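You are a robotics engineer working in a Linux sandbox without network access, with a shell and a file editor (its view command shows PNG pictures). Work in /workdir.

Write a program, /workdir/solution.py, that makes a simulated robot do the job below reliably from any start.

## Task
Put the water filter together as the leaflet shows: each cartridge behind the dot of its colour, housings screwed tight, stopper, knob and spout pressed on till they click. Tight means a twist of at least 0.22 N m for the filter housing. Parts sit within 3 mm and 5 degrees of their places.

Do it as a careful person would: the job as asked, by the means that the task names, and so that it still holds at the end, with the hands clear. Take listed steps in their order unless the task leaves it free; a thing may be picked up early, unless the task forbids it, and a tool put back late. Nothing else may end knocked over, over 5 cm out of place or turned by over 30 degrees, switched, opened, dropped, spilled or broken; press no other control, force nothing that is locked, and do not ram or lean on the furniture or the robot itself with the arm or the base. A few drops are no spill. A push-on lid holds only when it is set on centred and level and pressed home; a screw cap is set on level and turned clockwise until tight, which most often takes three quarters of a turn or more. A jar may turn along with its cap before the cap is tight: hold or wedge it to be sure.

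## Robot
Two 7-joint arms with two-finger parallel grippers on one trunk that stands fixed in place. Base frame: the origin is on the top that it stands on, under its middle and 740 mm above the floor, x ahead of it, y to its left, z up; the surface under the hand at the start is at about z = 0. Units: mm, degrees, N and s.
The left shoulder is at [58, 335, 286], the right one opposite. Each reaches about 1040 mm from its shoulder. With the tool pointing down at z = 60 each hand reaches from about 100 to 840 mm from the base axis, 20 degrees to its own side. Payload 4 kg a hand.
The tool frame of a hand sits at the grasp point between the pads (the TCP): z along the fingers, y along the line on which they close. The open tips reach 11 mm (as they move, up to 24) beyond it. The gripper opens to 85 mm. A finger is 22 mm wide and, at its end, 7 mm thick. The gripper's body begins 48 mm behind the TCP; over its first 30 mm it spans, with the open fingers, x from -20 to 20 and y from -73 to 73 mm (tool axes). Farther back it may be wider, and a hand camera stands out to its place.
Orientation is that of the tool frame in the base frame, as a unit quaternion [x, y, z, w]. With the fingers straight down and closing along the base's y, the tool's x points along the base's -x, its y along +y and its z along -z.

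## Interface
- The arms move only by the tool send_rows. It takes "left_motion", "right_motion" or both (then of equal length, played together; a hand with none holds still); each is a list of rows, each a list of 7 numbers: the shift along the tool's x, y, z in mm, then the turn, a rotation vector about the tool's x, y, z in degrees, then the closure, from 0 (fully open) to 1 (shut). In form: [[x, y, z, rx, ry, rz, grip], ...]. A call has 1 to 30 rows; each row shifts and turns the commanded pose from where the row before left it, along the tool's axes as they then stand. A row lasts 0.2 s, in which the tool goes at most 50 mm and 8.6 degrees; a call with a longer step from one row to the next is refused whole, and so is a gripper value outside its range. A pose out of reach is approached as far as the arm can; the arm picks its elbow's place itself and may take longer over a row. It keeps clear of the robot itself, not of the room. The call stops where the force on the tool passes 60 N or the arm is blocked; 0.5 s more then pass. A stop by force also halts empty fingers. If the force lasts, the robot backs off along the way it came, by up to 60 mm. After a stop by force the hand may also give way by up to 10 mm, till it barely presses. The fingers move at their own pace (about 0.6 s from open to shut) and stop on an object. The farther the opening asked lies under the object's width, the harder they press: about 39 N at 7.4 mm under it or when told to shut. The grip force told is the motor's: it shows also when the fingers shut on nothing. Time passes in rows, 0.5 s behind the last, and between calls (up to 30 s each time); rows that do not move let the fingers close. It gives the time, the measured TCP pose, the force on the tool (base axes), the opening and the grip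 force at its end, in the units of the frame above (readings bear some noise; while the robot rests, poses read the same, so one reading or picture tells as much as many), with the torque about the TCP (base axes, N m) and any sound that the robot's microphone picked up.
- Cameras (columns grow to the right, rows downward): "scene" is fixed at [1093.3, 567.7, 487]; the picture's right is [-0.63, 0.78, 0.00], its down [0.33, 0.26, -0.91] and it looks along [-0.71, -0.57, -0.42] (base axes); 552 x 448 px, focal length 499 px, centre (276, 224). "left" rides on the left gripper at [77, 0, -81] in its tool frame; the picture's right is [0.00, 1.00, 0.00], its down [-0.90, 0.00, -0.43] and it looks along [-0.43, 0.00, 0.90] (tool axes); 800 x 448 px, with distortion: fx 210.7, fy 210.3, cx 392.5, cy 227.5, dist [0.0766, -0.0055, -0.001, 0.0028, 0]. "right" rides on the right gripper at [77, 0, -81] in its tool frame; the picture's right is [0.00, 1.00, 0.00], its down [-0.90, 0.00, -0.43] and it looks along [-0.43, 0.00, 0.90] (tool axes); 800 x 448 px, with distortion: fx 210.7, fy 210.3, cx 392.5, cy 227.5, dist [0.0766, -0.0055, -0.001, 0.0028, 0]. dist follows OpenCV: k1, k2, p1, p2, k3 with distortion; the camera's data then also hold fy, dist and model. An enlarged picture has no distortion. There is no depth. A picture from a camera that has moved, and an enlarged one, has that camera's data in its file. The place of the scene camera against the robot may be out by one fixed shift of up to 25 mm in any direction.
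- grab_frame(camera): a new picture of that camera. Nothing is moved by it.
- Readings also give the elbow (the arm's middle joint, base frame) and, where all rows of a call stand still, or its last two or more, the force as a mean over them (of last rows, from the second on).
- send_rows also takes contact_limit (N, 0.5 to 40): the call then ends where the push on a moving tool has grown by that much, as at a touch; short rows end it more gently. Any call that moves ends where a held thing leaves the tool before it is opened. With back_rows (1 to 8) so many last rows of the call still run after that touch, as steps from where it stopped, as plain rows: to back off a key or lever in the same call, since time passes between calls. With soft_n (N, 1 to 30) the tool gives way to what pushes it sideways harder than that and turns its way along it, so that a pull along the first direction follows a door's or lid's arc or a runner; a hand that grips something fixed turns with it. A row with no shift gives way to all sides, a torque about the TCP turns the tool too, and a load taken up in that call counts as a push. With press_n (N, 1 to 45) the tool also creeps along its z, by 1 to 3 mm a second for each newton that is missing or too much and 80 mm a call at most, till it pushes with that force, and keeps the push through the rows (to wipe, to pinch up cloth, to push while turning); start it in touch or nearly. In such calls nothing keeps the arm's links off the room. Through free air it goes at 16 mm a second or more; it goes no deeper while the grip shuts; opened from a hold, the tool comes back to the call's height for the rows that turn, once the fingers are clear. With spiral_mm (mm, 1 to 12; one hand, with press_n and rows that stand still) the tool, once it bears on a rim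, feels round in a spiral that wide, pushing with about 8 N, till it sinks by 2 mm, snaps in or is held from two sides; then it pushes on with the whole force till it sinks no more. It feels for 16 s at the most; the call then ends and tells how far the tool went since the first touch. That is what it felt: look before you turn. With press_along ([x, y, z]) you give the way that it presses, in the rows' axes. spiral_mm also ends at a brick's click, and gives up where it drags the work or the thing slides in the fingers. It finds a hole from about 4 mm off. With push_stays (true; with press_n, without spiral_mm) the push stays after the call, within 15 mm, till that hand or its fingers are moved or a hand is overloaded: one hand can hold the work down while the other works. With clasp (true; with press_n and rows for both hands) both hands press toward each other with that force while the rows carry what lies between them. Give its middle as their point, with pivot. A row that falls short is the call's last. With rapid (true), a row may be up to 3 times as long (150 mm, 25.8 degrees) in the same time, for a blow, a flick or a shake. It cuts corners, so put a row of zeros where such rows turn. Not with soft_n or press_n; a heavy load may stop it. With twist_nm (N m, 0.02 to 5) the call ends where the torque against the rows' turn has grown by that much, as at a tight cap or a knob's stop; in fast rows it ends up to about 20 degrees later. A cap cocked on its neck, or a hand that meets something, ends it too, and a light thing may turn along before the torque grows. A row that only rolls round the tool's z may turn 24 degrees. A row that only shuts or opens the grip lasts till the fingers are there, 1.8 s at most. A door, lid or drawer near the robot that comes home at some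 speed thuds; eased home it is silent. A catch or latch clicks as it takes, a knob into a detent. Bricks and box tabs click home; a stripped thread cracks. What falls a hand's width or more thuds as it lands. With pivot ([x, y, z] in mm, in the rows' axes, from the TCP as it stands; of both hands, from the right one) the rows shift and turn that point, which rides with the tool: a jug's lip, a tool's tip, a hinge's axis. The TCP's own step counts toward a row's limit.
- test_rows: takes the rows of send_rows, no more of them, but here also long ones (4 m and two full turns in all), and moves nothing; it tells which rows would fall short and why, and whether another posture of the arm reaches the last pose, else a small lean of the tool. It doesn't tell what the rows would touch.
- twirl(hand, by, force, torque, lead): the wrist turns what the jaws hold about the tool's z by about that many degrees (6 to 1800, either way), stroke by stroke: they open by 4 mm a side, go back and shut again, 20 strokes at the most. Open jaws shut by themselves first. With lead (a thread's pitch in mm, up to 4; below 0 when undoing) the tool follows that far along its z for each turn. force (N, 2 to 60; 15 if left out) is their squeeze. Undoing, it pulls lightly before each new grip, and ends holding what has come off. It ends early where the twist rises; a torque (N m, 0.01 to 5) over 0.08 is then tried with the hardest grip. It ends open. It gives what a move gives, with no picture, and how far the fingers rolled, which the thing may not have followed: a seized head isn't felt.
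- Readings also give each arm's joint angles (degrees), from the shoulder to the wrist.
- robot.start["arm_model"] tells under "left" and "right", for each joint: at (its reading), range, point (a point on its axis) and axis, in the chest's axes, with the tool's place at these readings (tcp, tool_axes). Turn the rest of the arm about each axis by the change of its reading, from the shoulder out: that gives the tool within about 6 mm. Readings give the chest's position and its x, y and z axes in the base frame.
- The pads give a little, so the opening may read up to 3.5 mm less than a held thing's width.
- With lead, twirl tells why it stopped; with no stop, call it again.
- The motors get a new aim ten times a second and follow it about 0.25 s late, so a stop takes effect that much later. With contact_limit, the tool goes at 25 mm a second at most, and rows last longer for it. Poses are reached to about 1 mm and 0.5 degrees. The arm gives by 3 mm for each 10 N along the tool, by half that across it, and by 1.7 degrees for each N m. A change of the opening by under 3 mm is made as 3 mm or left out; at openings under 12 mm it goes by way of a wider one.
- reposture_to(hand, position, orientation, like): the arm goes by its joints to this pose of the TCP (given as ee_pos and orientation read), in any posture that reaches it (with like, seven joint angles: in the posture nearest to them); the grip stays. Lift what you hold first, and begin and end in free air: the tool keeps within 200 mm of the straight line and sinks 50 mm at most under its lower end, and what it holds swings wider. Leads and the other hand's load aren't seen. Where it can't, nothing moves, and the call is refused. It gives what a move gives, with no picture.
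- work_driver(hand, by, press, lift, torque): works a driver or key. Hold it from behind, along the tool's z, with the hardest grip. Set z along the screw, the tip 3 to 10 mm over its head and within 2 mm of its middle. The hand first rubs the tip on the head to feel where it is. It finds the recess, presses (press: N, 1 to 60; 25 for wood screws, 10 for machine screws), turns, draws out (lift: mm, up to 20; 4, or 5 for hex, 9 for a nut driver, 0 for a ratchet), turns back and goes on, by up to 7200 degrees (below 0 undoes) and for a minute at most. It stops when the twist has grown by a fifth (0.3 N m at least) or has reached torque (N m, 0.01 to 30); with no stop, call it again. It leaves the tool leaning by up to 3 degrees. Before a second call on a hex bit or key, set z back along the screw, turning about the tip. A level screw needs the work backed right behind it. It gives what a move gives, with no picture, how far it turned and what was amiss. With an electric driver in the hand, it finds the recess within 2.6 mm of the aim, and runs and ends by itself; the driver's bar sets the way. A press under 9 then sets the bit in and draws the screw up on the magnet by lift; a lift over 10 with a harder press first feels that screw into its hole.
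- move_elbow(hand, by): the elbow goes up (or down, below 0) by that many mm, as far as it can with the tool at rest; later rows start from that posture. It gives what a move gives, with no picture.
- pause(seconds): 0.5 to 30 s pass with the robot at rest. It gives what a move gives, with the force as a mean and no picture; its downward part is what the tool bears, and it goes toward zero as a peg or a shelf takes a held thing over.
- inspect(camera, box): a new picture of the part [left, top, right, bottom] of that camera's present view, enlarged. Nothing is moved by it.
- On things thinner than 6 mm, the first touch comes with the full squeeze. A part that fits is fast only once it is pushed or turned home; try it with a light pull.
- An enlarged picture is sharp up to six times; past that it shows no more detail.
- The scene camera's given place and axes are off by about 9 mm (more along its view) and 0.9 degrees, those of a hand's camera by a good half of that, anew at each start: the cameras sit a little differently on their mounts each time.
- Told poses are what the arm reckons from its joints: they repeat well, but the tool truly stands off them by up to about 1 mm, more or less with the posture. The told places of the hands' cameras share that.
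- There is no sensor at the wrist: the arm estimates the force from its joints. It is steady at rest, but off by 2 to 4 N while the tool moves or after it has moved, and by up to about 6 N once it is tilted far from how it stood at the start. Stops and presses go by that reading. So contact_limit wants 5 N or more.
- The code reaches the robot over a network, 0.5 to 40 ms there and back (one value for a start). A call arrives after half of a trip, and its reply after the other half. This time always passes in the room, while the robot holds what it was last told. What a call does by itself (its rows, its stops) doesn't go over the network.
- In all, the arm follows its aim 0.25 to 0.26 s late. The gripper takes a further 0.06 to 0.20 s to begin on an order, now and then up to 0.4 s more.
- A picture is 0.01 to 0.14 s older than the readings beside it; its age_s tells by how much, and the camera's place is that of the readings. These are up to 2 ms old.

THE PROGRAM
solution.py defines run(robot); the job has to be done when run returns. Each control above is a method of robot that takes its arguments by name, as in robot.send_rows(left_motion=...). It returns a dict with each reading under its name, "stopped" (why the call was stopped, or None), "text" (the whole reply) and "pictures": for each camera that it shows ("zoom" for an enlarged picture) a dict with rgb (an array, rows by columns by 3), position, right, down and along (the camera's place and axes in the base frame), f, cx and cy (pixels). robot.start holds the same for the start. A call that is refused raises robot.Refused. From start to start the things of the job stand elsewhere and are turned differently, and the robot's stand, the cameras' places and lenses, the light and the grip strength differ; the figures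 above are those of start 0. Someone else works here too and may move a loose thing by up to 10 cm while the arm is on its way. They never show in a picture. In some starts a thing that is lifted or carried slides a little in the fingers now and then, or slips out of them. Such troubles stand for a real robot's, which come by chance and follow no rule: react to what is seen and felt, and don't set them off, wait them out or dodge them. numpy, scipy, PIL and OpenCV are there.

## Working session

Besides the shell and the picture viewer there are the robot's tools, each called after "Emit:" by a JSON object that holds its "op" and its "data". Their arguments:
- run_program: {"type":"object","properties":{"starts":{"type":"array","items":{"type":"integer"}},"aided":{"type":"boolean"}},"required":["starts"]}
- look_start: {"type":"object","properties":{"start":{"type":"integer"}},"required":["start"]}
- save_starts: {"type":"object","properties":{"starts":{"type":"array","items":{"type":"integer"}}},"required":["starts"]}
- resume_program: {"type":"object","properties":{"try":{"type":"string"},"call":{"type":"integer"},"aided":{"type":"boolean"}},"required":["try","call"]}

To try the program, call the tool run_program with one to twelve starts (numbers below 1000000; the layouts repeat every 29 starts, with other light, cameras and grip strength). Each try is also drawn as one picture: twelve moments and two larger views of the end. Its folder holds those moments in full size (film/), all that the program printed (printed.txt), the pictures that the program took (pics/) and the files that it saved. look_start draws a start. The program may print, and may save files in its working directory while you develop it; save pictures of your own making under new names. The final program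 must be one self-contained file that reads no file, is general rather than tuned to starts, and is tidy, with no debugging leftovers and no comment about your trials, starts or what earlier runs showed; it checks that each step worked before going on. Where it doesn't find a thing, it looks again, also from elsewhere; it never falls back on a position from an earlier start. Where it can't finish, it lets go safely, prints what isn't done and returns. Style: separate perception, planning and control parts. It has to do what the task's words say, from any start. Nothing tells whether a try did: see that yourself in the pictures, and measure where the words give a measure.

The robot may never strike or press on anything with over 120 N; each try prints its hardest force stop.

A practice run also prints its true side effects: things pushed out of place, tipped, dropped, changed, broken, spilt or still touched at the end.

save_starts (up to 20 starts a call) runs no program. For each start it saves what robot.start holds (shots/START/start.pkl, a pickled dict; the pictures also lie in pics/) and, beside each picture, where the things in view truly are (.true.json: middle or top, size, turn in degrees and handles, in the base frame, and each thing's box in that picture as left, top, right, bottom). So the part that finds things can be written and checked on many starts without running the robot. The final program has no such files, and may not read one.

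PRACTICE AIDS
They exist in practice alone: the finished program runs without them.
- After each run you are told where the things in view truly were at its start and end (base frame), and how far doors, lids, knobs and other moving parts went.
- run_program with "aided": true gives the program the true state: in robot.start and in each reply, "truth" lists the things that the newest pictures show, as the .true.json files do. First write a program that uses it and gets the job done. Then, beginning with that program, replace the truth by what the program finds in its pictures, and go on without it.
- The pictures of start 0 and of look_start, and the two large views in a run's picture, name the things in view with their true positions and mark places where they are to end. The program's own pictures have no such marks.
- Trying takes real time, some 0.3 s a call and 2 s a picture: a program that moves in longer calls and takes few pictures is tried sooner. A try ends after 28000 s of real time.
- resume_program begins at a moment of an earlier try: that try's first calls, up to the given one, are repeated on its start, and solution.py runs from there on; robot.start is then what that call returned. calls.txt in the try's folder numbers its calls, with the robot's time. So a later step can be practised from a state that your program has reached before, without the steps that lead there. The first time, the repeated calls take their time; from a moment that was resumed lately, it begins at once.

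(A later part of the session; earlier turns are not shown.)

```bash
cd /workdir; cat dev/mock.py dev/mm.sh dev/b.sh dev/log.py dev/ed.py dev/sum.py dev/dbg.py
```

```text
"""kinematic stand-in: python3 dev/mock.py <trouble level> <seed...>   (layout = seed % 29)"""
import os;os.environ['OMP_NUM_THREADS']=os.environ['OPENBLAS_NUM_THREADS']='1'
import sys,time,traceback;sys.path.insert(0,'/workdir/dev')
from lib import *
import sol,layouts
cv2.setNumThreads(1)
VERB=os.environ.get('V')
class Refused(Exception): pass
def base_of(L,st):
    f=f'dev/o/base{L}.pkl'
    if not os.path.exists(f):
        r=type('R',(),dict(start=st))();b=find_base(list(Rig(r).lenses.values()));pickle.dump((b.p,b.R),open(f,'wb'))
    b=Pose(*pickle.load(open(f,'rb')));yaw=round(heading(b.R[:,0])/45)*45
    c=min([(500,-35),(450,-35),(550,-35),(378,117),(335,100),(335,0),(335,-100)],key=lambda c:np.hypot(*(b.p[:2]-c)))
    return flat_pose(*(c if np.hypot(*(b.p[:2]-c))<22 else b.p[:2]),yaw)
class Mock:
    Refused=Refused
    def __init__(s,seed,level):
        L=seed%29;s.rng=np.random.default_rng(seed);s.level=level;s.start=st=pickle.load(open(f'shots/{L}/start.pkl','rb'));s.base=base_of(L,st);s.notes=[]
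        chest=Pose(st['chest position'],np.array(st['chest axes']).T);s.arms={h:Arm(st['arm_model'][h],chest) for h in HANDS}
        s.q={h:np.array(st[h+'_joint angles']) for h in HANDS};s.w={h:85. for h in HANDS};s.held=None;s.T=[];s.t=0;s.n=0;s.left=dict(move=level,slip=level);s.seats=sum(leaflet_steps(s.base,list(CARTRIDGES)),[])
        for t in sorted(layouts.things(L),key=lambda t:t['tilt']>20):
            k=KN[t['name']];c=np.array(t['centre'])
            if t['tilt']<20 or k is LEAFLET:
                P=Pose(np.zeros(3),turn(EZ,t['yaw']));P=P.shifted(c-truth_centre(k,P));P.p[2]=HOLDERS[k][1] if k in HOLDERS and t['foot_top_z'][0]>5 else 0;s.T.append(Thing(k,P))
            elif seed<58:
                R=fallen(k)[0].R if k is HOUSING else pickle.load(open('dev/o/sp45.pkl' if t['tilt']<97 else 'dev/o/sp41.pkl','rb'))[1]
                P=resting(k,turn(EZ,t['yaw']-heading(R[:,2 if k is HOUSING else 0]))@R);s.T.append(Thing(k,P.shifted((c-truth_centre(k,P))*[1,1,0])))
            else: s.T.append(x:=Thing(k));s.scatter(x,c,3,fallen(k)[:-1] if k is not SPOUT else fallen(k)[::6]+fallen(k)[1::6],False)
        for k in dict.fromkeys(KIT):
            for _ in range(KIT.count(k)-sum(t.kind is k for t in s.T)):
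                s.T.append(x:=Thing(k));s.notes.append('invented '+k.name)
                if k is BOARD: R=[t.pose for t in s.T if t.kind is RING];x.pose=Pose(np.mean([r.p for r in R],0)*[1,1,0],R[0].R)
                else: s.scatter(x,s.base.apply([-250,-100,0]),200,standing(k),False)
    def solids(s,without=None): return [x for t in s.T if t.pose and t is not without and not (s.held and t is s.held[1]) for x in t.solids]
    def scatter(s,t,c,reach,rests,deck=True):
        for i in range(3000):
            a,r=s.rng.random(2);P=Pose(c*[1,1,0]+turn(EZ,360*a)[0]*(reach+i/25)*r**.5)@rests[s.rng.integers(len(rests))];l=s.base.local(P.apply(t.kind.middle))
            if deck and abs(l[0])<150 and abs(l[1])<55: P=P.raised(DECK)
            pts=P.apply(t.kind.skin if t.kind in LEVELS else t.kind.hull)
            if clearance(room_solids(s.base)[1:]+s.solids(t),pts,0.)>-.6 and -300<l[1]<170 and np.linalg.norm(P.p[:2])>100: t.pose=P;return
    def tool(s,h): return s.arms[h].pose(s.q[h])
    def reply(s,stopped=None,**k):
        s.n+=1;r=dict(stopped=stopped,**k)
        for h in HANDS: T=s.tool(h);r.update({h+'_ee_pos':T.p,h+'_orientation':Rotation.from_matrix(T.R).as_quat(),h+'_joint angles':s.q[h].copy(),h+'_gripper_width':s.w[h],h+'_contact_force':np.zeros(3)})
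        if s.held: s.held[1].pose=s.tool(s.held[0])@s.held[2]
        return r
    def check(s,h,Q,what):
        P=Planner(s.arms,s.q,h,room_solids(s.base)+s.solids());sp=hand_spheres(s.w[h]);_,_,p,R=s.arms[h].forward(Q)
        if s.held and what=='swing': sp=laden(s.held[1].kind,s.held[2],s.w[h])
        a=clearance(P.solids,p[:,None]+sp[:,:3]@R.transpose(0,2,1),sp[:,3]).min();b=P.link_clearance(Q).min()+10
        if a<(3 if what=='swing' else -1.5) or b<(0 if s.n else -6): s.notes.append(f'HIT#{s.n} {what} hand {a:.0f} link {b:.0f}')
    def reposture_to(s,hand,position,orientation,like):
        Q=np.linspace(s.q[hand],like,25);s.check(hand,Q,'swing');s.t+=np.abs(Q[-1]-Q[0]).max()/25+1
        if s.held and s.left['slip'] and s.rng.random()<.07:
            s.left['slip']-=1;_,t,H=s.held;s.held=None;s.w[hand]=0;at=s.arms[hand].pose(Q[s.rng.integers(25)]).p
            s.scatter(t,at,70,fallen(t.kind) or standing(t.kind));s.notes.append(f'slip {t.kind.name} {s.base.local(t.middle).round()}')
        s.q[hand]=np.array(like)
        if not s.held and s.left['move'] and s.ready and s.rng.random()<.08:
            C=[t for t in s.T if t.kind in LEVELS and t.kind not in HOLDERS and not s.seat(t)]
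            if C: s.left['move']-=1;t=min(C,key=lambda t:np.linalg.norm(t.middle-s.tool(hand).p));s.scatter(t,t.middle,100,[resting(t.kind,t.pose.R)],False);s.notes.append(f'move {t.kind.name} {s.base.local(t.middle).round()}')
        return s.reply()
    ready=False
    def seat(s,t,P=None):
        P=P or t.pose
        return next((x for x in s.seats if x.kind is t.kind and np.hypot(*(P.apply(t.kind.middle)-x.home.apply(t.kind.middle))[:2])<(3 if t.kind is not SPOUT else 99) and abs(P.z[2])>.99 and np.hypot(*(P.p-x.home.p)[:2])<3),None)
    def blocked(s,h,T,down):
        if s.held:
            t=s.held[1];P=T@s.held[2];x=s.seat(t,P)
            if t.mounted: return not down
            return down and P.apply(t.kind.hull)[:,2].min()<(x.loose.p[2]-.7 if x else -.3)
        tip=T.apply(EZ*fingertip(s.w[h]))
        return down and any(t.kind is RING and np.hypot(*(tip-t.middle)[:2])<30 and tip[2]<t.middle[2]-2 or s.w[h]<3 and s.seat(t) and np.hypot(*(tip-t.middle)[:2])<5 and tip[2]<t.pose.apply(t.kind.hull)[:,2].max() for t in s.T)
    def send_rows(s,left_motion=None,right_motion=None,**o):
        h='left' if left_motion else 'right';rows=np.array(left_motion or right_motion);assert len(rows)<=30 and np.linalg.norm(rows[:,:3],axis=1).max()<=50
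        T=s.tool(h);Q=[s.q[h]];s.t+=.5+.25*len(rows);w=85*(1-rows[-1,6]);stopped=None
        if 'press_n' in o:
            for t in s.T:
                x=s.seat(t)
                if x and t.kind in(KNOB,STOPPER,SPOUT) and not t.mounted and np.hypot(*(T.p-t.pose.p)[:2])<5 and o['press_n']>20: t.mounted=True;return s.reply(heard='snap')
            return s.reply()
        for r in rows:
            N=T@Pose(r[:3],from_rotvec(r[3:6]))
            if r[:3].any() and 'contact_limit' in o and s.blocked(h,N,N.p[2]<T.p[2]): stopped='the force on the tool changed by as much as was asked';break
            q,e=s.arms[h].settle(Q[-1][None],N.p,N.R,6)
            if e[0]>2 or s.arms[h].margin(q[0])<0: stopped='out of reach';s.notes.append(f'REACH#{s.n}');break
            T=N;Q.append(q[0])
        s.q[h]=Q[-1]
        if rows[:,:6].any(): s.check(h,np.array(Q),'rows')
        if s.held and s.held[0]==h:
            if w>s.w[h]+1: s.release(h);s.w[h]=w
        else:
            for t in s.T:
                if t.kind in LEVELS and w<s.w[h]-3:
                    y=np.arange(-s.w[h]/2,s.w[h]/2,.25);m=(clearance(t.solids,T.apply([[[x,v,z] for x in(-8,0,8) for z in(fingertip(s.w[h]/2)-1,14,5)] for v in y]),0.)<0)
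                    if m.any() and np.ptp(y[m])>w: w=np.ptp(y[m]);s.held=(h,t,T.inv()@t.pose);break
            s.w[h]=w
        return s.reply(stopped)
    def release(s,h):
        t=s.held[1];t.pose=s.tool(h)@s.held[2];s.held=None;x=s.seat(t)
        if x: t.pose=t.pose.raised(x.home.p[2]-t.pose.apply(t.kind.hull)[:,2].min())
        if x and t.kind is SPOUT and t.pose.gap(x.home)[1]>5 and t.mounted: s.notes.append('spout askew')
    def twirl(s,hand,**k):
        s.held[1].mounted=True;s.release(hand);s.w[hand]+=8;s.t+=40;return s.reply('the twist at the wrist rose to the torque asked for')
def near(kind,true,prior):
    P=min(lookalikes(kind,true),key=lambda P:P.gap(prior)[1]) if kind in LEVELS else true
    return P@flat_pose(0,0,heading(P.R.T@prior.R[:,0])) if kind.round else P
KS=list(dict.fromkeys(KIT))
class PK(pickle.Pickler):
    def persistent_id(s,o): return KS.index(o) if isinstance(o,Kind) else None
class UP(pickle.Unpickler):
    def persistent_load(s,i): return KS[i]
def state(name):
    import __main__;__main__.Mock=Mock
    A=UP(open(f'dev/o/st{name}.pkl','rb')).load();install(A.rig.robot);return A
def install(M):
    def match(kind,p,reach): return next((t for t in M.T if t.kind is kind and np.linalg.norm(t.middle-p)<reach),None)
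    def find(s,kind,views,area,least=0):
        for x in s.of_kind(kind):
            for t in M.T:
                l=s.base.local(t.middle)[:2]
                if not x.pose and t.kind is kind and (kind is LEAFLET or (area[0]<l).all() and (l<area[1]).all()) and not any(o.pose and np.linalg.norm(o.middle-t.middle)<8 for o in s.of_kind(kind)): x.pose=t.pose;x.quality=.7
        return all(x.pose for x in s.of_kind(kind))
    def review(s,views,without=None):
        moved=False
        for x in s.things:
            if x.pose and x is not without and not x.mounted and any(np.hypot(*(v.p-x.middle)[:2])<200 for v in views) and not match(x.kind,x.middle,6):
                b=x.pose;x.pose=None;find(s,x.kind,views,s.around(b.p,119));moved|=x.pose is not None;x.pose=x.pose or b
        return moved
    def study(s,thing,views=()):
        t=match(thing.kind,thing.middle,10)
        if t: thing.pose=near(t.kind,t.pose,thing.pose).shifted(M.rng.normal(0,.25,3));return 1
    def calibrate(s):
        s.scene.base=M.base
        for h in HANDS:
            s.use(h);n=len(s.look_about()[0]) if os.environ.get('CAL') else 6
            if n<6: M.notes.append(f'views {h} {n}')
        M.ready=True;return []
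    Scene.find=find;Scene.review=review;Scene.is_bare=lambda *a:True;Scout.study=study;Scout.calibrate=calibrate;Scout.find_base=lambda s:M.base
    Scout.sits_home=lambda s,thing,seat,*a:bool(match(thing.kind,seat.home.apply(thing.kind.middle),3.5));Fitter.study_hold=lambda s,*a,**k:None
    Rig.wide_shot=Rig.close_shot=Rig.wide_view=lambda s,h,*a:M.tool(h);sol.read_dots=lambda *a:list(CARTRIDGES)
_plan=Assembler.plan
def plan(s,thing,*a,**k):
    t=time.process_time();r=_plan(s,thing,*a,**k);t=time.process_time()-t
    if VERB and (t>float(VERB) or not r or r[1].cost>20): print('  plan',thing.kind.name,thing.middle.round(),thing.pose.z.round(1),'->',r and f'{r[0]} cost {r[1].cost:.0f} grip {r[1].grip.pose.p.round()} {r[1].grip.pose.z.round(1)} q{r[1].posture.round()} to {r[2][0].p.round()} {r[2][0].z.round(1)}','cpu %.0f'%t)
    if not r and thing.kind.name==os.environ.get('SP') and thing.pose.z[2]>float(os.environ.get('Z',-2)): PK(open(f'dev/o/stsp.pkl','wb')).dump(s);raise SystemExit
    return r
Assembler.plan=plan
_init=Assembler.__init__
def trial(seed,level):
    M=Mock(seed,level);A=[];Assembler.__init__=lambda s,r:(_init(s,r),A.append(s))[0]
    def note(*a):
        text=' '.join(map(str,a))[:110]
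        if ' no ' in text and text not in M.notes: PK(open(f'dev/o/st{seed}_{sum(" no " in n for n in set(M.notes))}.pkl','wb')).dump(A[0])
        M.notes.append(text)
    sol.print=note
    install(M)
    t=time.process_time()
    try: sol.run(M)
    except Exception: M.notes.append('CRASH '+' / '.join(f'{f.name}:{f.lineno}' for f in traceback.extract_tb(sys.exc_info()[2])[-5:])+repr(sys.exc_info()[1])[:150])
    ok=M.notes[-1].startswith('The filter is put')
    N=[n for i,n in enumerate(M.notes) if n not in M.notes[:i] and not n.startswith(('The filter is put','Not done','Stopped: gave'))]
    print(seed,'OK' if ok else 'FAIL',f'{M.t:.0f}s n{M.n} cpu{time.process_time()-t:.0f}','; '.join(N)[:900],flush=True);return M
if __name__=='__main__':
    for seed in sys.argv[2:]: trial(int(seed),int(sys.argv[1]))
# usage: sh dev/mm.sh level seeds...
cd /workdir; l=$1; shift; echo "$@" | tr ' ' '\n' | xargs -P2 -n1 timeout 400 python3 dev/mock.py $l 2>&1 | sort -n | cut -c1-${W:-420}
cd /workdir; cat src/[0-9]*.py dev/log.py > solution.py; [ -n "$1" ] && echo "$1" >> solution.py; python3 -c "import ast;ast.parse(open('solution.py').read())"

# ---- development logging (never part of the final file) ----
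import time as _time, pickle as _pickle, traceback as _tb, builtins as _bi
np.set_printoptions(precision=1,suppress=True,linewidth=200)
_LOG=open('log.txt','w');_T0=_time.process_time();_ST={'n':0,'pic':0,'truth':[],'depth':0,'fit':0}
def log(*a): _bi.print(*a,file=_LOG,flush=True)
def print(*a): log('PRINT',*a);_bi.print(*[str(x)[:150] for x in a])
_NAMES={'tap knob':KNOB,'drain stopper':STOPPER,'sealing ring':RING,'filter housing':HOUSING,'filter spout':SPOUT,'small block':BLOCK,'ribbed board':BOARD,'filter leaflet':LEAFLET,**{c+' cartridge':k for c,k in CARTRIDGES.items()}}
class _Spy:
    def __init__(s,robot): s._r=robot;s.start=robot.start;s.Refused=robot.Refused
    def __getattr__(s,name):
        def call(**a):
            _ST['n']+=1
            try: r=getattr(s._r,name)(**a)
            except s.Refused as e: log('   REFUSED',name,str(e)[:200]);raise
            if name in('inspect','grab_frame'):
                _ST['truth']=r.get('truth',[]);return r
            _ST['r']={k:v for k,v in r.items() if k.startswith(('left_','right_'))}
            h=a.get('hand') or ('left' if 'left_motion' in a else 'right')
            extra={k[:70]:v for k,v in r.items() if k not in('pictures','text','truth','time','stopped') and not k.startswith(('left_','right_','chest','stopped in','stops so')) and 'joints allow' not in k}
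            opts={k:v for k,v in a.items() if k not in('hand','left_motion','right_motion','position','orientation','like','press_along')}
            log(f"    #{_ST['n']} {r['time']:.0f}s {name[:4]} {h[0]} {r[h+'_ee_pos']} F{r[h+'_contact_force']} w{r[h+'_gripper_width']}",opts or '',(r['stopped'] or '').replace('the force on the tool changed by as much as was asked','TOUCH').split('; the commanded')[0][:200],str(extra)[:300] if extra else '',
                np.round(a['like']).astype(int).tolist() if 'like' in a else '',('dq %.0f'%np.abs(np.array(r[h+'_joint angles'])-a['like']).max()) if 'like' in a and np.abs(np.array(r[h+'_joint angles'])-a['like']).max()>4 else '')
            return r
        return call
def keep(name,view,**more):
    png=cv2.imencode('.png',view.rgb[...,::-1].clip(0,255).astype(np.uint8))[1];mask=cv2.imencode('.png',(view.free>.5).astype(np.uint8))[1]
    _pickle.dump(dict(png=png,mask=mask,pose=(view.pose.p,view.pose.R),focal=view.focal,centre=view.centre,dist=view.dist,readings=_ST.get('r'),**more),open(name+'.pkl','wb'))
def _centre(kind,pose):
    if kind is LEAFLET: return pose.apply([0,96.5,133])
    h=kind.hull;return pose.apply((h.min(0)+h.max(0))/2)
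def _err(kind,pose):
    T=[t for t in _ST['truth'] if _NAMES.get(t['name']) is kind]
    if not T: return ''
    t=min(T,key=lambda t:np.linalg.norm(_centre(kind,pose)-t['centre']))
    return f"err{_centre(kind,pose)-t['centre']} tilt {angle_between(pose.z,EZ):.0f}/{t['tilt']}"+(f" yaw {heading(pose.R[:,0]):.0f}/{t['yaw']}" if kind is SPOUT else '')
_fit=fit
def fit(kind,views,prior,spread,axes,hiders=(),start=None,coarse=2.0,fine=0.0):
    pose,q=_fit(kind,views,prior,spread,axes,hiders,start,coarse,fine)
    if fine:
        _ST['fit']+=1;n=f"fit{_ST['fit']:03d}"
        log(f"   {n} {kind.name} v{len(views)} q{q:.2f} d{(pose.apply(kind.middle)-prior.apply(kind.middle))@axes} r{rotvec(pose.R@prior.R.T)@axes}",_err(kind,pose))
        keep(n,views[-1],kind=kind.name,prior=(prior.p,prior.R),result=(pose.p,pose.R),spread=spread,axes=axes,q=q,truth=_ST['truth'])
    return pose,q
def _trace(cls,name,show=lambda r:''):
    f=getattr(cls,name)
    def g(s,*a,**k):
        t=_time.process_time();log(' '*_ST['depth']+'>',name,*[x.name if isinstance(x,(Seat,Kind)) else x.kind.name if isinstance(x,Thing) else x for x in a if isinstance(x,(Seat,Thing,str,Kind))]);_ST['depth']+=1
        try: r=f(s,*a,**k)
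        finally: _ST['depth']-=1
        if show(r) or _time.process_time()-t>4: log(' '*_ST['depth']+'<',name,show(r),'cpu %.0f'%(_time.process_time()-t))
        return r
    setattr(cls,name,g)
def _showplan(r):
    if not r: return 'none'
    h,p,t=r;return f"{h} cost {p.cost:.0f} gripcost {p.grip.cost:.0f} z{p.grip.pose.z.round(2).tolist()} open {p.grip.opening} in{p.approach} lift{p.lift} q{p.posture.round()} to {t[0].p}"
for _n in('fill','regrip','take','carry','lower','let_go','put_away','seek','audit','screw_tight','calibrate','look_everywhere','back_off'): _trace(Assembler,_n)
for _n in('sits_home','press_from_above','press_home','lift','get_to_know'): _trace(Assembler,_n,str)
_trace(Assembler,'plan',_showplan)
_find=Scene.find
def _find2(s,kind,views,area,least=LIKELY):
    t=_time.process_time();miss=[x for x in s.of_kind(kind) if not x.pose];r=_find(s,kind,views,area,least)
    if miss: log('   find',kind.name,[(round(float(x.quality),2),_centre(kind,x.pose).round().tolist(),round(angle_between(x.pose.z,EZ))) if x.pose else None for x in miss],'cpu %.0f'%(_time.process_time()-t))
    if miss and s.views is not views:
        _ST['pic']+=1
        for i,v in enumerate(views): keep(f"seek{_ST['pic']}_{i}",v,kind=kind.name,area=area,truth=_ST['truth'],things=[(x.kind.name,(x.pose.p,x.pose.R) if x.pose and x not in miss else None) for x in s.things])
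    return r
Scene.find=_find2
_gtk=Assembler.get_to_know
def _gtk2(s):
    r=_gtk(s);b=s.scene.base
    log('base',b.p,heading(b.R[:,0]),{h:c.errors.round(2).tolist() for h,c in s.rig.calibrations.items()})
    for i,v in enumerate(s.scene.views): keep(f'wide{i}',v)
    _pickle.dump(dict(base=(b.p,b.R),things=[(x.kind.name,(x.pose.p,x.pose.R) if x.pose else None) for x in s.scene.things],joints=s.rig.joints(),hand=s.hand,start={k:v for k,v in s.rig.robot.start.items() if k!='pictures'}),open('world.pkl','wb'))
    if SURVEY_ONLY: raise Trouble('survey only')
    return r
Assembler.get_to_know=_gtk2
_adj=adjust
def adjust(*a):
    r=_adj(*a);log('   marks',r[2],r[0].p);return r
_run=run
def run(robot):
    try: _run(_Spy(robot))
    except Exception as e: log(_tb.format_exc());_bi.print('CRASH',repr(e)[:200])
    finally: log('END cpu %.0f'%(_time.process_time()-_T0))
SURVEY_ONLY=False
import glob
def _f(p): return glob.glob(f'/workdir/src/{p}*.py')[0] if not '/' in p else p
def sub(p,a,b):
    p=_f(p);s=open(p).read(); assert s.count(a)==1,(p,s.count(a),a[:80]); open(p,'w').write(s.replace(a,b))
def cut(p,a,z,b):
    """replace from a up to (not including) z; z None = end"""
    p=_f(p);s=open(p).read(); assert s.count(a)==1,(p,s.count(a),a[:80]);i=s.index(a);j=len(s) if z is None else s.index(z,i+1); open(p,'w').write(s[:i]+b+s[j:])
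import sys,re,numpy as np
for d in sys.argv[1:]:
    L=open(d+'/log.txt').read().split('\n');print('==',d,L[-2][:80]);cur=''
    for l in L:
        s=l.strip()
        if s.startswith('> fill'): cur=s[7:]
        show=False
        if s.startswith(('PRINT','REFUSED','> seek','> put_away','> regrip','Traceback','> look_every')) or s.endswith('Error') or 'False cpu' in s: show=True
        if s.startswith('#'):
            F=np.array(eval(re.search(r'F(\[.*?\])',s).group(1)))
            if 'press_n' not in s and 'twir' not in s and np.abs(F).max()>11: show=True
            if 'spiral' in s or "'press_n': 10" in s or ' dq ' in s and int(s.split(' dq ')[1])>12: show=True
            if 'heard' in s and 'snap' not in s: show=True
            if 'stopped' in s and 'TOUCH' not in s and 'torque asked' not in s: show=True
        m=re.search(r'q(\d\.\d+) d.*err\[(.*?)\]',s)
        if m and (float(m.group(1))<.42 or np.abs(np.array(m.group(2).split(),float)*[1,1,.6]).max()>1.5): show=True
        m=re.search(r'cpu (\d+)$',s)
        if m and s.startswith('< plan') and (int(m.group(1))>15 or 'none' in s): show=True
        if show: print('  ',cur[:9],'|',re.sub(r' +',' ',s)[:170])
import sys;sys.path.insert(0,'/workdir/dev')
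from mock import *
import collections
def why_pick(A,thing,hand,grips=None):
    P=A.planner(hand,thing)
    for grip in grips or GRIPS[thing.kind]:
        src=lookalikes(thing.kind,thing.pose);tools=[s@grip.pose for s in src];loaded=laden(thing.kind,grip.pose.inv(),grip.width);c=collections.Counter()
        for tool,f in zip(tools,fitting(P,tools,(grip.opening,grip.width))):
            if tool.z[2]>-.5: c['steep']+=1;continue
            if not f: c['fit']+=1;continue
            wi=P.way_out(tool,hand_spheres(grip.opening),[-tool.z],70)
            if not wi: c['in']+=1;continue
            wu=P.way_out(tool,loaded,[EZ,*unit(circle(0.4,6)+EZ)],40)
            if not wu: c['up']+=1;continue
            if not len(P.arm.postures(tool)): c['reach']+=1;continue
            c['OK' if P.posture([tool.shifted(wi[0]),tool,tool.shifted(wu[0])]) else 'posture']+=1
        c.pop('steep',0)
        if c and grip.opening>grip.width+10: print(hand,'grip',grip.pose.p.round(),grip.pose.z.round(1),dict(c))
def top(A,name='dev/o/m.png',extra=()):
    im=np.full((560,640,3),255,np.uint8);f=lambda p:np.c_[(p[...,0]+150)*.5,(560-p[...,1])*.5].astype(np.int32)
    for s in A.scene.solids()[3:]+[rod(a.shoulder*[1,1,0],a.shoulder,56) for a in A.rig.arms.values()]:
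        k=Kind('','',[s]);cv2.polylines(im,[cv2.convexHull(f(k.hull))],True,(0,0,0),1)
    for a,b in(([-2000,BACK_WALL],[2000,BACK_WALL]),([SIDE_WALL,-2000],[SIDE_WALL,2000])): cv2.polylines(im,[f(A.scene.base.apply([[*a,0],[*b,0]]))],False,(0,0,255),1)
    return im
if __name__=='__main__':
    ims=[]
    for n in sys.argv[1:]:
        A=state(n);seat=min(A.open_seats(),key=lambda s:-s.attempts);print('==',n,seat.name,A.hand,{h:q.round().tolist() for h,q in A.rig.joints().items()},'tool',A.tool.p,A.tool.z);ims.append(top(A))
        if A.hold:
            h=A.hold;P=A.planner(without=h.thing);sp=laden(h.thing.kind,h.pose,h.grip.width);print('held clearance',P.clearance(P.now[None],sp),P.link_clearance(P.now[None]),h.grip.pose.z);continue
        for t in A.scene.of_kind(seat.kind):
            if not t.mounted:
                print(t.middle,t.pose.z)
                for hand in HANDS: why_pick(A,t,hand)
    mont(ims,'dev/o/m.png',3,.7)
def why_place(A,thing,hand,grip,targets):
    P=A.planner(hand,thing);kind=thing.kind;nb=A.scene.thing_solids(thing);c=collections.Counter()
    tools=[t@grip.pose for t in targets];loaded=laden(kind,grip.pose.inv(),grip.width)
    for target,tool,f in zip(targets,tools,fitting(P,tools,(grip.width+9,grip.width))):
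        if not f: c['fit']+=1;continue
        if clearance(nb,target.apply(kind.skin),0.)<-1: c['nb %.1f'%clearance(nb,target.apply(kind.skin),0.)]+=1;continue
        c['OK' if plan_placement(P,nb,kind,grip,[target],P.now) else 'other']+=1
    print(hand,grip.pose.z.round(1),dict(c))
```

```bash
cd /workdir; cat src/12_kin.py; cat dev/t20.py; grep -h twir runs/017_start*/log.txt | cut -c1-420 | head -5
```

```text
# ======================================================================
# Shape of an arm
# ======================================================================

# The cross product of a and b is `a @ CROSS @ b` for each of the three layers.
CROSS = np.cross(np.eye(3)[:, None], np.eye(3)).transpose(2, 0, 1)


def spin(axis, radians):
    """Rotation matrices about unit axes for an array of angles."""
    k = np.einsum("ijk,...j->...ik", CROSS, axis)
    s, c = np.sin(radians)[..., None, None], np.cos(radians)[..., None, None]
    return np.eye(3) + s * k + (1 - c) * (k @ k)


def zyz_angles(R, flip):
    """Z-Y-Z Euler angles of rotation matrices; flip (+1 or -1) is the middle angle's sign."""
    return np.degrees(np.stack([np.arctan2(flip * R[:, 1, 2], flip * R[:, 0, 2]),
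                                flip * np.arccos(np.clip(R[:, 2, 2], -1, 1)),
                                np.arctan2(flip * R[:, 2, 1], -flip * R[:, 2, 0])], 1))


class Arm:
    """Forward and inverse kinematics of one arm, for many postures at once."""

    def __init__(self, model, chest):
        self.points = chest.apply(model["point"])
        self.axes = unit(model["axis"]) @ chest.R.T
        self.tool = chest @ Pose(model["tcp"], np.array(model["tool_axes"]).T)
        self.low, self.high = np.array(model["range"], float).T
        points, axes, tcp, R = self.forward(-np.array([model["at"]], float))
        self.points, self.axes = points[0], axes[0]
        self.tool = Pose(tcp[0], Rotation.from_matrix(R[0]).as_matrix())
        self.shoulder = self.points[1]
        self.upper = self.points[3, 2] - self.points[1, 2]
        self.fore = self.points[5, 2] - self.points[3, 2]
        self.hand = self.tool.p[2] - self.points[5, 2]
        self.signs = np.sign(self.axes.sum(1))

    def forward(self, q):
        """Joint points, joint axes, tool position and tool orientation."""
        R = spin(self.axes, np.radians(q))
        for joint in range(1, 7):
            R[:, joint] = R[:, joint - 1] @ R[:, joint]
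        links = np.diff(self.points, axis=0, append=[self.tool.p])
        links, axes = (np.einsum("njab,jb->nja", R, vectors) for vectors in (links, self.axes))
        ends = self.points[0] + links.cumsum(1)
        return ends - links, axes, ends[:, 6], R[:, 6] @ self.tool.R

    def pose(self, q):
        _, _, tcp, R = self.forward(np.array([q], float))
        return Pose(tcp[0], R[0])

    def settle(self, q, p, R, rounds=3):
        """Least joint change that brings postures q to the poses; also the remaining error."""
        lever = 300.0
        for _ in range(rounds):
            points, axes, tcp, now = self.forward(q)
            twist = Rotation.from_matrix(R @ now.transpose(0, 2, 1)).as_rotvec()
            error = np.concatenate([p - tcp, lever * twist], 1)
            J = np.concatenate([np.cross(axes, tcp[:, None] - points), lever * axes], 2)
            step = J @ np.linalg.solve(J.transpose(0, 2, 1) @ J + 9 * np.eye(6), error[..., None])
            q = q + np.degrees(step[..., 0]).clip(-15, 15)
        return q, np.linalg.norm(error, axis=1)

    def postures(self, pose, swivels=np.arange(-75, 76, 15)):
        """Postures with the elbow above or beside the arm that reach a pose."""
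        span = pose.p - self.hand * pose.z - self.shoulder
        d = np.linalg.norm(span)
        if not abs(self.upper - self.fore) + 1 < d < self.upper + self.fore - 2:
            return np.zeros((0, 7))
        n = span / d
        along = (self.upper ** 2 - self.fore ** 2 + d * d) / (2 * d)
        up = unit(EZ - n * n[2])
        elbow = along * n + np.sqrt(self.upper ** 2 - along ** 2) * (spin(n, np.radians(swivels)) @ up)
        z = unit(elbow)
        fore = unit(span - elbow)
        bend = np.arccos(np.clip((z * fore).sum(1), -1, 1))
        x = unit(fore - z * np.cos(bend)[:, None])
        upper = np.stack([x, np.cross(z, x), z], 2)
        wrist = (upper @ spin(EY, bend)).transpose(0, 2, 1) @ pose.R @ self.tool.R.T
        q = np.concatenate([np.c_[zyz_angles(upper, a), np.degrees(bend), zyz_angles(wrist, b)]
                            for a in (1, -1) for b in (1, -1)]) * self.signs
        q = q[self.margin(q) > 0]
        if not len(q):
            return q
        q, error = self.settle(q, pose.p, pose.R)
        return q[(error < 1.5) & (self.margin(q) > 0)]

    def margin(self, q):
        """Degrees to the nearest joint limit."""
        return np.minimum(q - self.low, self.high - q).min(-1)

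    def follow(self, q, start, end):
        """Postures along a straight tool move, and whether each arm keeps up."""
        distance, angle = start.gap(end)
        steps = int(max(1, np.ceil(distance / 25), np.ceil(angle / 10)))
        path, keeps_up = [], np.ones(len(q), bool)
        for share in np.arange(1, steps + 1) / steps:
            pose = start.toward(end, share)
            q, error = self.settle(q, pose.p, pose.R)
            keeps_up &= error < 1.5
            path.append(q)
        return np.stack(path, 1), keeps_up

import sys;sys.path.insert(0,'dev')
from lib import *
K={k.name:k for k in KIT}
for f in sorted(glob.glob(sys.argv[1]+'/fit*.pkl')):
    d=pickle.load(open(f,'rb'));sp=np.array(d['spread'])
    if not(abs(sp[1]-.3)<1e-6 or abs(sp[1]-.7)<1e-6 and sp[3]==2): continue
    v=loadv(f);k=K[d['kind']];prior=Pose(*d['prior']);y=d['axes'][:,1];y=unit(y*[1,1,0]);axes=np.c_[np.cross(y,EZ),y,EZ]
    T=[t for t in d['truth'] if KN.get(t['name']) is k];t=min(T,key=lambda t:np.linalg.norm(truth_centre(k,prior)-t['centre'])) if T else None
    e=lambda P:np.round((truth_centre(k,P)-t['centre'])@axes,1).tolist() if t else ''
    S=[fit(k,[v],prior,[.12,.12,z,.08,.08,.08],axes,coarse=c,fine=.25) for z,c in((1.5,2),(6,3))];s=S[S[1][1]>S[0][1]+.05]
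    F=fit(k,[v],s[0],[2,.3,2,.4,3,.5],axes,fine=.25)
    print(f[9:16],f[-7:-4],k.name[:7],'p%.0f'%angle_between(d['axes'][:,2],-EZ),'prior',e(prior),'slid %.2f %.2f'%(S[0][1],S[1][1]),e(s[0]),'free %.2f'%F[1],e(F[0]),'%.0f/%s'%(angle_between(F[0].z*np.sign(F[0].z[2]),EZ),t and t['tilt']))
    #324 548s twir r [615.8, -51.2, 170.4] F[-0.2, -1.7, -1.6] w49.6 {'by': 1000, 'force': 40, 'torque': 0.45, 'lead': 3.0} the twist at the wrist rose to the torque asked for {'fingers rolled': 721.0, 'strokes': 6}  
    #352 656s twir r [525.7, -50.6, 175.8] F[-1.4, -2.3, -2.4] w48.4 {'by': 1000, 'force': 40, 'torque': 0.45, 'lead': 3.0} the twist at the wrist rose to the torque asked for {'fingers rolled': 720.0, 'strokes': 7}  
    #407 793s twir r [435.6, -51.2, 174.6] F[-2.1, -1.9, -1.2] w48.4 {'by': 1000, 'force': 40, 'torque': 0.45, 'lead': 3.0} the twist at the wrist rose to the torque asked for {'fingers rolled': 709.0, 'strokes': 6}  
    #342 588s twir r [615.7, -49.7, 171.6] F[-0.3, 0.4, -0.4] w48.3 {'by': 1000, 'force': 40, 'torque': 0.45, 'lead': 3.0} the twist at the wrist rose to the torque asked for {'fingers rolled': 714.0, 'strokes': 6}  
    #370 695s twir r [525.2, -49.6, 172.2] F[0.0, 1.4, 0.9] w48.3 {'by': 1000, 'force': 40, 'torque': 0.45, 'lead': 3.0} the twist at the wrist rose to the torque asked for {'fingers rolled': 721.0, 'strokes': 7}  
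```

```bash
cd /workdir; cat src/20_views.py src/21_base.py
```

```text
# ======================================================================
# Perception: pictures
# ======================================================================

def ramp(values, low, high):
    return np.clip((values - low) / (high - low), 0, 1)


def sample(image, pixels):
    """Interpolated values of a picture at pixels; 0 outside."""
    flat = pixels.reshape(-1, 2)
    padded = np.zeros((-(-len(flat) // 1024), 1024, 2), np.float32)
    padded.reshape(-1, 2)[:len(flat)] = flat
    values = cv2.remap(image, padded, None, cv2.INTER_LINEAR).reshape(-1, *image.shape[2:])
    return values[:len(flat)].reshape(*pixels.shape[:-1], *image.shape[2:])


def colour_match(rgb, colour):
    """How well each pixel of a picture fits a colour's name, from 0 to 1."""
    hue, saturation, value = np.moveaxis(cv2.cvtColor(rgb, cv2.COLOR_RGB2HSV), -1, 0)

    def near(centre, width):
        return ramp(np.abs((hue - centre + 180) % 360 - 180), width + 8, width) * ramp(value, 15, 30)

    plain = ramp(saturation * value / (value + 30), 0.3, 0.18)
    return {"blue": lambda: near(214, 16) * ramp(saturation, 0.12, 0.25),
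            "red": lambda: near(2, 9) * ramp(saturation, 0.2, 0.35),
            "orange": lambda: near(24, 9) * ramp(saturation, 0.5, 0.68),
            "wood": lambda: near(31, 10) * ramp(saturation, 0.2, 0.35),
            "white": lambda: plain * ramp(value, 100, 150),
            "black": lambda: plain * ramp(value, 90, 50),
            "grey": lambda: plain * ramp(value, 200, 160),
            "any": lambda: np.ones_like(value)}[colour]()


@dataclass(eq=False)
class View:
    """A picture with the pose and lens of its camera; `free` is 0 where the fingers cover it."""
    rgb: np.ndarray
    pose: Pose
    focal: np.ndarray
    centre: np.ndarray
    dist: np.ndarray = None
    free: np.ndarray = None
    maps: dict = field(default_factory=dict, init=False)

    @property
    def size(self):
        return np.array(self.rgb.shape[1::-1])

    def project(self, points, pose=None):
        """Pixels of points; those behind the camera or far off its axis land far outside."""
        local = (pose or self.pose).local(points)
        depth = np.maximum(local[..., 2], 1e-6)
        x, y = local[..., 0] / depth, local[..., 1] / depth
        if self.dist is not None:
            k1, k2, p1, p2, k3 = self.dist
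            x, y = x.clip(-9, 9), y.clip(-9, 9)
            r2 = np.minimum(x * x + y * y, 6.0)
            k = 1 + r2 * (k1 + r2 * (k2 + r2 * k3))
            x, y = (x * k + 2 * p1 * x * y + p2 * (r2 + 2 * x * x),
                    y * k + 2 * p2 * x * y + p1 * (r2 + 2 * y * y))
        return (np.stack([x, y], -1) * self.focal + self.centre).clip(-9999, 9999)

    def sees(self, points):
        return sample(self.free, self.project(points)) > 0.99

    def pixel_size(self, point):
        """Millimetres per pixel at a point."""
        return max(self.pose.local(point)[2], 20.0) / self.focal[0]

    def plan(self, frame, half, step, image):
        """A picture of this view as seen from straight above a frame's x-y plane; y grows with the rows."""
        x, y = (np.arange(-h, h + step / 2, step) for h in half)
        grid = np.stack([*np.meshgrid(x, y), np.zeros((len(y), len(x)))], -1)
        return cv2.remap(image, self.project(frame.apply(grid)).astype(np.float32), None, cv2.INTER_LINEAR)

    def overhead(self, frame, half=(720, 520), step=2.0):
        """The view as if the camera looked straight down on a frame's x-y plane."""
        if "overhead" not in self.maps:
            eye = frame.local(self.pose.p)
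            rgb, free = (self.plan(frame, half, step, image)[::-1].copy() for image in (self.rgb, self.free))
            centre = (np.array(half) + eye[:2] * [1, -1]) / step
            rows, columns = np.indices(free.shape)
            steep = np.hypot(columns - centre[0], rows - centre[1]) < 1.9 * eye[2] / step
            free = cv2.erode(((free > 0.99) & steep).astype(np.float32), np.ones((5, 5)), borderValue=0)
            self.maps["overhead"] = View(rgb, Pose(self.pose.p, frame.R * [1, -1, -1]),
                                         np.full(2, eye[2] / step), centre, free=free)
        return self.maps["overhead"]

    def reduced(self, times):
        """The view at half its size, that many times over."""
        if times <= 0:
            return self
        if "half" not in self.maps:
            rgb, free = (cv2.resize(image[:image.shape[0] // 2 * 2, :image.shape[1] // 2 * 2], None, fx=0.5, fy=0.5,
                                    interpolation=cv2.INTER_AREA) for image in (self.rgb, self.free))
            self.maps["half"] = replace(self, rgb=rgb, free=free, focal=self.focal / 2, centre=self.centre / 2 - 0.25)
        return self.maps["half"].reduced(times - 1)

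    def colour(self, name):
        if name not in self.maps:
            self.maps[name] = colour_match(cv2.GaussianBlur(self.rgb, (0, 0), 0.7), name) * self.free
        return self.maps[name]

    def edges(self, blur):
        """Edges of any contrast as unit vectors at twice their normal's angle, and `free`, as three layers."""
        if blur not in self.maps:
            image = cv2.GaussianBlur(np.sqrt(self.rgb + 8), (0, 0), 0.7)
            gx, gy = (cv2.Scharr(image, -1, *order) / 32 for order in ((1, 0), (0, 1)))
            xx, yy, xy = (gx * gx).sum(2), (gy * gy).sum(2), (gx * gy).sum(2)
            floor = np.clip(6 * np.median((xx + yy)[self.free > 0]), 0.006, 0.06) if self.free.any() else 1.0
            scale = self.free / (cv2.GaussianBlur(xx + yy, (0, 0), 2) + floor)
            layers = cv2.GaussianBlur(np.dstack([xx - yy, 2 * xy]) * scale[..., None], (0, 0), blur)
            layers *= 0.5 * np.hypot(blur, 0.9)
            layers /= np.maximum(np.linalg.norm(layers, axis=2, keepdims=True) / 1.2, 1)
            self.maps[blur] = np.dstack([layers, self.free]).astype(np.float32)
        return self.maps[blur]


@dataclass(eq=False)
class Shot:
    """A picture from a hand's camera with that arm's readings, all as the robot tells them."""
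    picture: dict
    hand: str
    tool: Pose
    joints: np.ndarray
    opening: float

    @cached_property
    def camera(self):
        axes = np.c_[self.picture["right"], self.picture["down"], self.picture["along"]]
        return Pose(self.picture["position"], Rotation.from_matrix(axes).as_matrix())


def finger_mask(view, tool, opening):
    """A picture that is 0 where the gripper covers a view."""
    tip, y = fingertip(opening), opening / 2
    limbs = [[(x, b, z) for x in (-12, 12) for b, z in
              ((y - 0.5, tip + 1), (y + 9, tip + 1), (y - 0.5, tip - 40), (y + 17, tip - 30))],
             [(x, b, z) for x in (-20, 20) for b, z in
              ((y - 1, tip - 38), (y + 17, tip - 28), (y + 36, tip - 48), (76, -60), (8, -65))],
             [(x, b, z) for x in (-22, 22) for b in (-35, 35) for z in (-46, -62)]]
    mask = np.pad(np.ones(view.size[::-1] - 4, np.uint8), 2)
    for limb, side in product(limbs, (1, -1)):
        pixels = view.project(tool.apply(np.array(limb) * [1, side, 1]))
        cv2.fillConvexPoly(mask, cv2.convexHull(pixels.astype(np.int32)), 0)
    return mask.astype(np.float32)


# Usual size of the errors in a camera's place (mm), its axes and its arm's joint readings (degrees).
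USUAL_ERRORS = np.array([5, 5, 8] + [0.7] * 3 + [0.09] * 7)


@dataclass
class Calibration:
    """How an arm and its camera differ from what the robot tells of them."""
    arm: Arm
    errors: np.ndarray = field(default_factory=lambda: 0 * USUAL_ERRORS)
    gains: np.ndarray = field(default_factory=lambda: np.ones(3))

    @property
    def offset(self):
        return Pose(self.errors[:3], from_rotvec(self.errors[3:6]))

    def correction(self, joints):
        """What takes the told poses of the hand in a posture to the true ones."""
        true, told = map(Pose, *self.arm.forward(np.array([joints + self.errors[6:], joints]))[2:])
        return true @ told.inv()

    def camera(self, shot):
        return self.correction(shot.joints) @ shot.camera @ self.offset

    def view(self, shot):
        picture = shot.picture
        view = View((picture["rgb"] * self.gains).astype(np.float32), self.camera(shot),
                    np.array([picture["f"], picture.get("fy", picture["f"])]),
                    np.array([picture["cx"], picture["cy"]]), picture.get("dist"))
        view.free = finger_mask(view, self.correction(shot.joints) @ shot.tool, shot.opening)
        return view

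# ======================================================================
# Perception: the filter's base and the cameras' true places
# ======================================================================

def base_template(step):
    """The base from above in grey: white deck, dark surround, bosses and marks."""
    x, y = np.meshgrid(np.arange(-184, 184.1, step), np.arange(-84, 84.1, step))
    image = np.where((abs(x) < BASE_HALF[0]) & (abs(y) < BASE_HALF[1]), 220.0, 70.0)
    for (cx, cy), radius in [(boss, 23) for boss in BOSSES] + MARKS:
        image[np.hypot(x - cx, y - cy) < radius] = 120 if radius != MARKS[0][1] else 140
    return cv2.GaussianBlur(image.astype(np.float32), (0, 0), 0.7)


def match_base(view, around, reach, yaws, step):
    """Best match of the base near a pose, as (score, pose)."""
    template, grey = base_template(step), view.rgb.min(2)
    half = np.array([184, 84]) + reach
    best = (-1.0, None)
    for yaw in yaws:
        frame = around @ flat_pose(0, 0, yaw)
        scores = cv2.matchTemplate(view.plan(frame.raised(DECK), half, step, grey), template,
                                   cv2.TM_CCOEFF_NORMED)
        _, score, _, place = cv2.minMaxLoc(scores)
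        if score > best[0]:
            best = (score, frame @ flat_pose(*(np.array(place) * step - reach), 0))
    return best


def find_base(views):
    """Rough pose of the base from wide views, or None."""
    score, pose = max((match_base(view, flat_pose(420, 0, 0), 320, range(0, 360, 5), 4) for view in views),
                      key=lambda match: match[0])
    return pose if score > 0.7 else None


def measure_mark(view, centre, radius):
    """Pixel of the middle of a round mark on the deck, or None."""
    spokes, grey = circle(1, 60), view.rgb[..., 1:].sum(2)
    for reach in (4.5, 2.5, 1.5):
        radii = radius + np.arange(-reach, reach, 0.1)
        points = centre + spokes[:, None] * radii[:, None]
        if not view.sees(points).all():
            return None
        rise = gaussian_filter1d(sample(grey, view.project(points)), 3, axis=1, order=1, mode="nearest")
        rim = spokes[:, :2] * radii[rise.argmax(1), None]
        fit = least_squares(lambda c: np.linalg.norm(rim - c[:2], axis=1) - c[2], [0, 0, radius],
                            loss="cauchy", f_scale=0.25)
        centre = centre + [*fit.x[:2], 0]
    if np.median(abs(fit.fun)) > 0.25 or abs(fit.x[2] - radius) > 0.8:
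        return None
    return view.project(centre)


def sight_marks(view, base, search):
    """The base's round marks that a view shows, as rows of their place on the base and their pixel."""
    score, seen = match_base(view, base, 30, np.arange(-4, 4.1, 1), 2) if search else (1, base)
    marks = [(np.array([*mark, DECK + 0.3]), radius) for mark, radius in MARKS if score > 0.55]
    found = [(mark, measure_mark(view, seen.apply(mark), radius)) for mark, radius in marks]
    return np.array([[*mark, *pixel] for mark, pixel in found if pixel is not None]).reshape(-1, 5)


def adjust(shots, base, calibrations, search):
    """Pose of the base and calibrations that fit its marks in the shots, and how many marks each hand has seen."""
    views = [calibrations[shot.hand].view(shot) for shot in shots]
    sightings = [sight_marks(view, base, search) for view in views]

    def unpack(x):
        return flat_pose(*x[:4]), {hand: replace(calibrations[hand], errors=errors)
                                   for hand, errors in zip(HANDS, x[4:].reshape(2, -1))}

    def misfit(x):
        pose, guesses = unpack(x)
        gaps = [(view.project(pose.apply(marks[:, :3]), guesses[shot.hand].camera(shot)) - marks[:, 3:]).ravel()
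                * view.pixel_size(base.p) for shot, view, marks in zip(shots, views, sightings)]
        return np.r_[np.arcsinh(np.concatenate(gaps) / 0.25), x[3] / 0.15, x[4:] / np.tile(USUAL_ERRORS, 2)]

    start = np.r_[base.p[:2], heading(base.R[:, 0]), 0, *(calibrations[hand].errors for hand in HANDS)]
    solved = least_squares(misfit, start, x_scale=np.r_[5, 5, 1, 0.2, USUAL_ERRORS, USUAL_ERRORS], max_nfev=40)
    seen = {hand: sum(len(marks) for shot, marks in zip(shots, sightings) if shot.hand == hand) for hand in HANDS}
    return *unpack(solved.x), seen


def colours_at(views, points):
    """The colours that the views show at points, as rows."""
    return np.vstack([sample(view.rgb, view.project(points))[view.sees(points)] for view in views])


def white_balance(views, base):
    """Colour gains that make the deck neutral."""
    deck = np.array([[x, y, DECK] for x in range(-150, 151, 10) for y in (-59, -22, 52, 58)])
    colours = colours_at(views, base.apply(deck)) + 1
    return 1 / np.median(colours / colours.mean(1, keepdims=True), 0)


def read_dots(views, base):
    """The colour of the dot before each boss."""
    tones = np.array([np.median(colours_at(views, base.apply(circle(4, 8) + [*dot, DECK])), 0) for dot in DOTS])
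    paints = {"white": [1, 1, 1], "black": [0.15, 0.15, 0.15], "orange": [1, 0.55, 0.15]}
    return min(permutations(paints), key=lambda names: np.abs(tones / tones.max() - [paints[n] for n in names]).sum())
```

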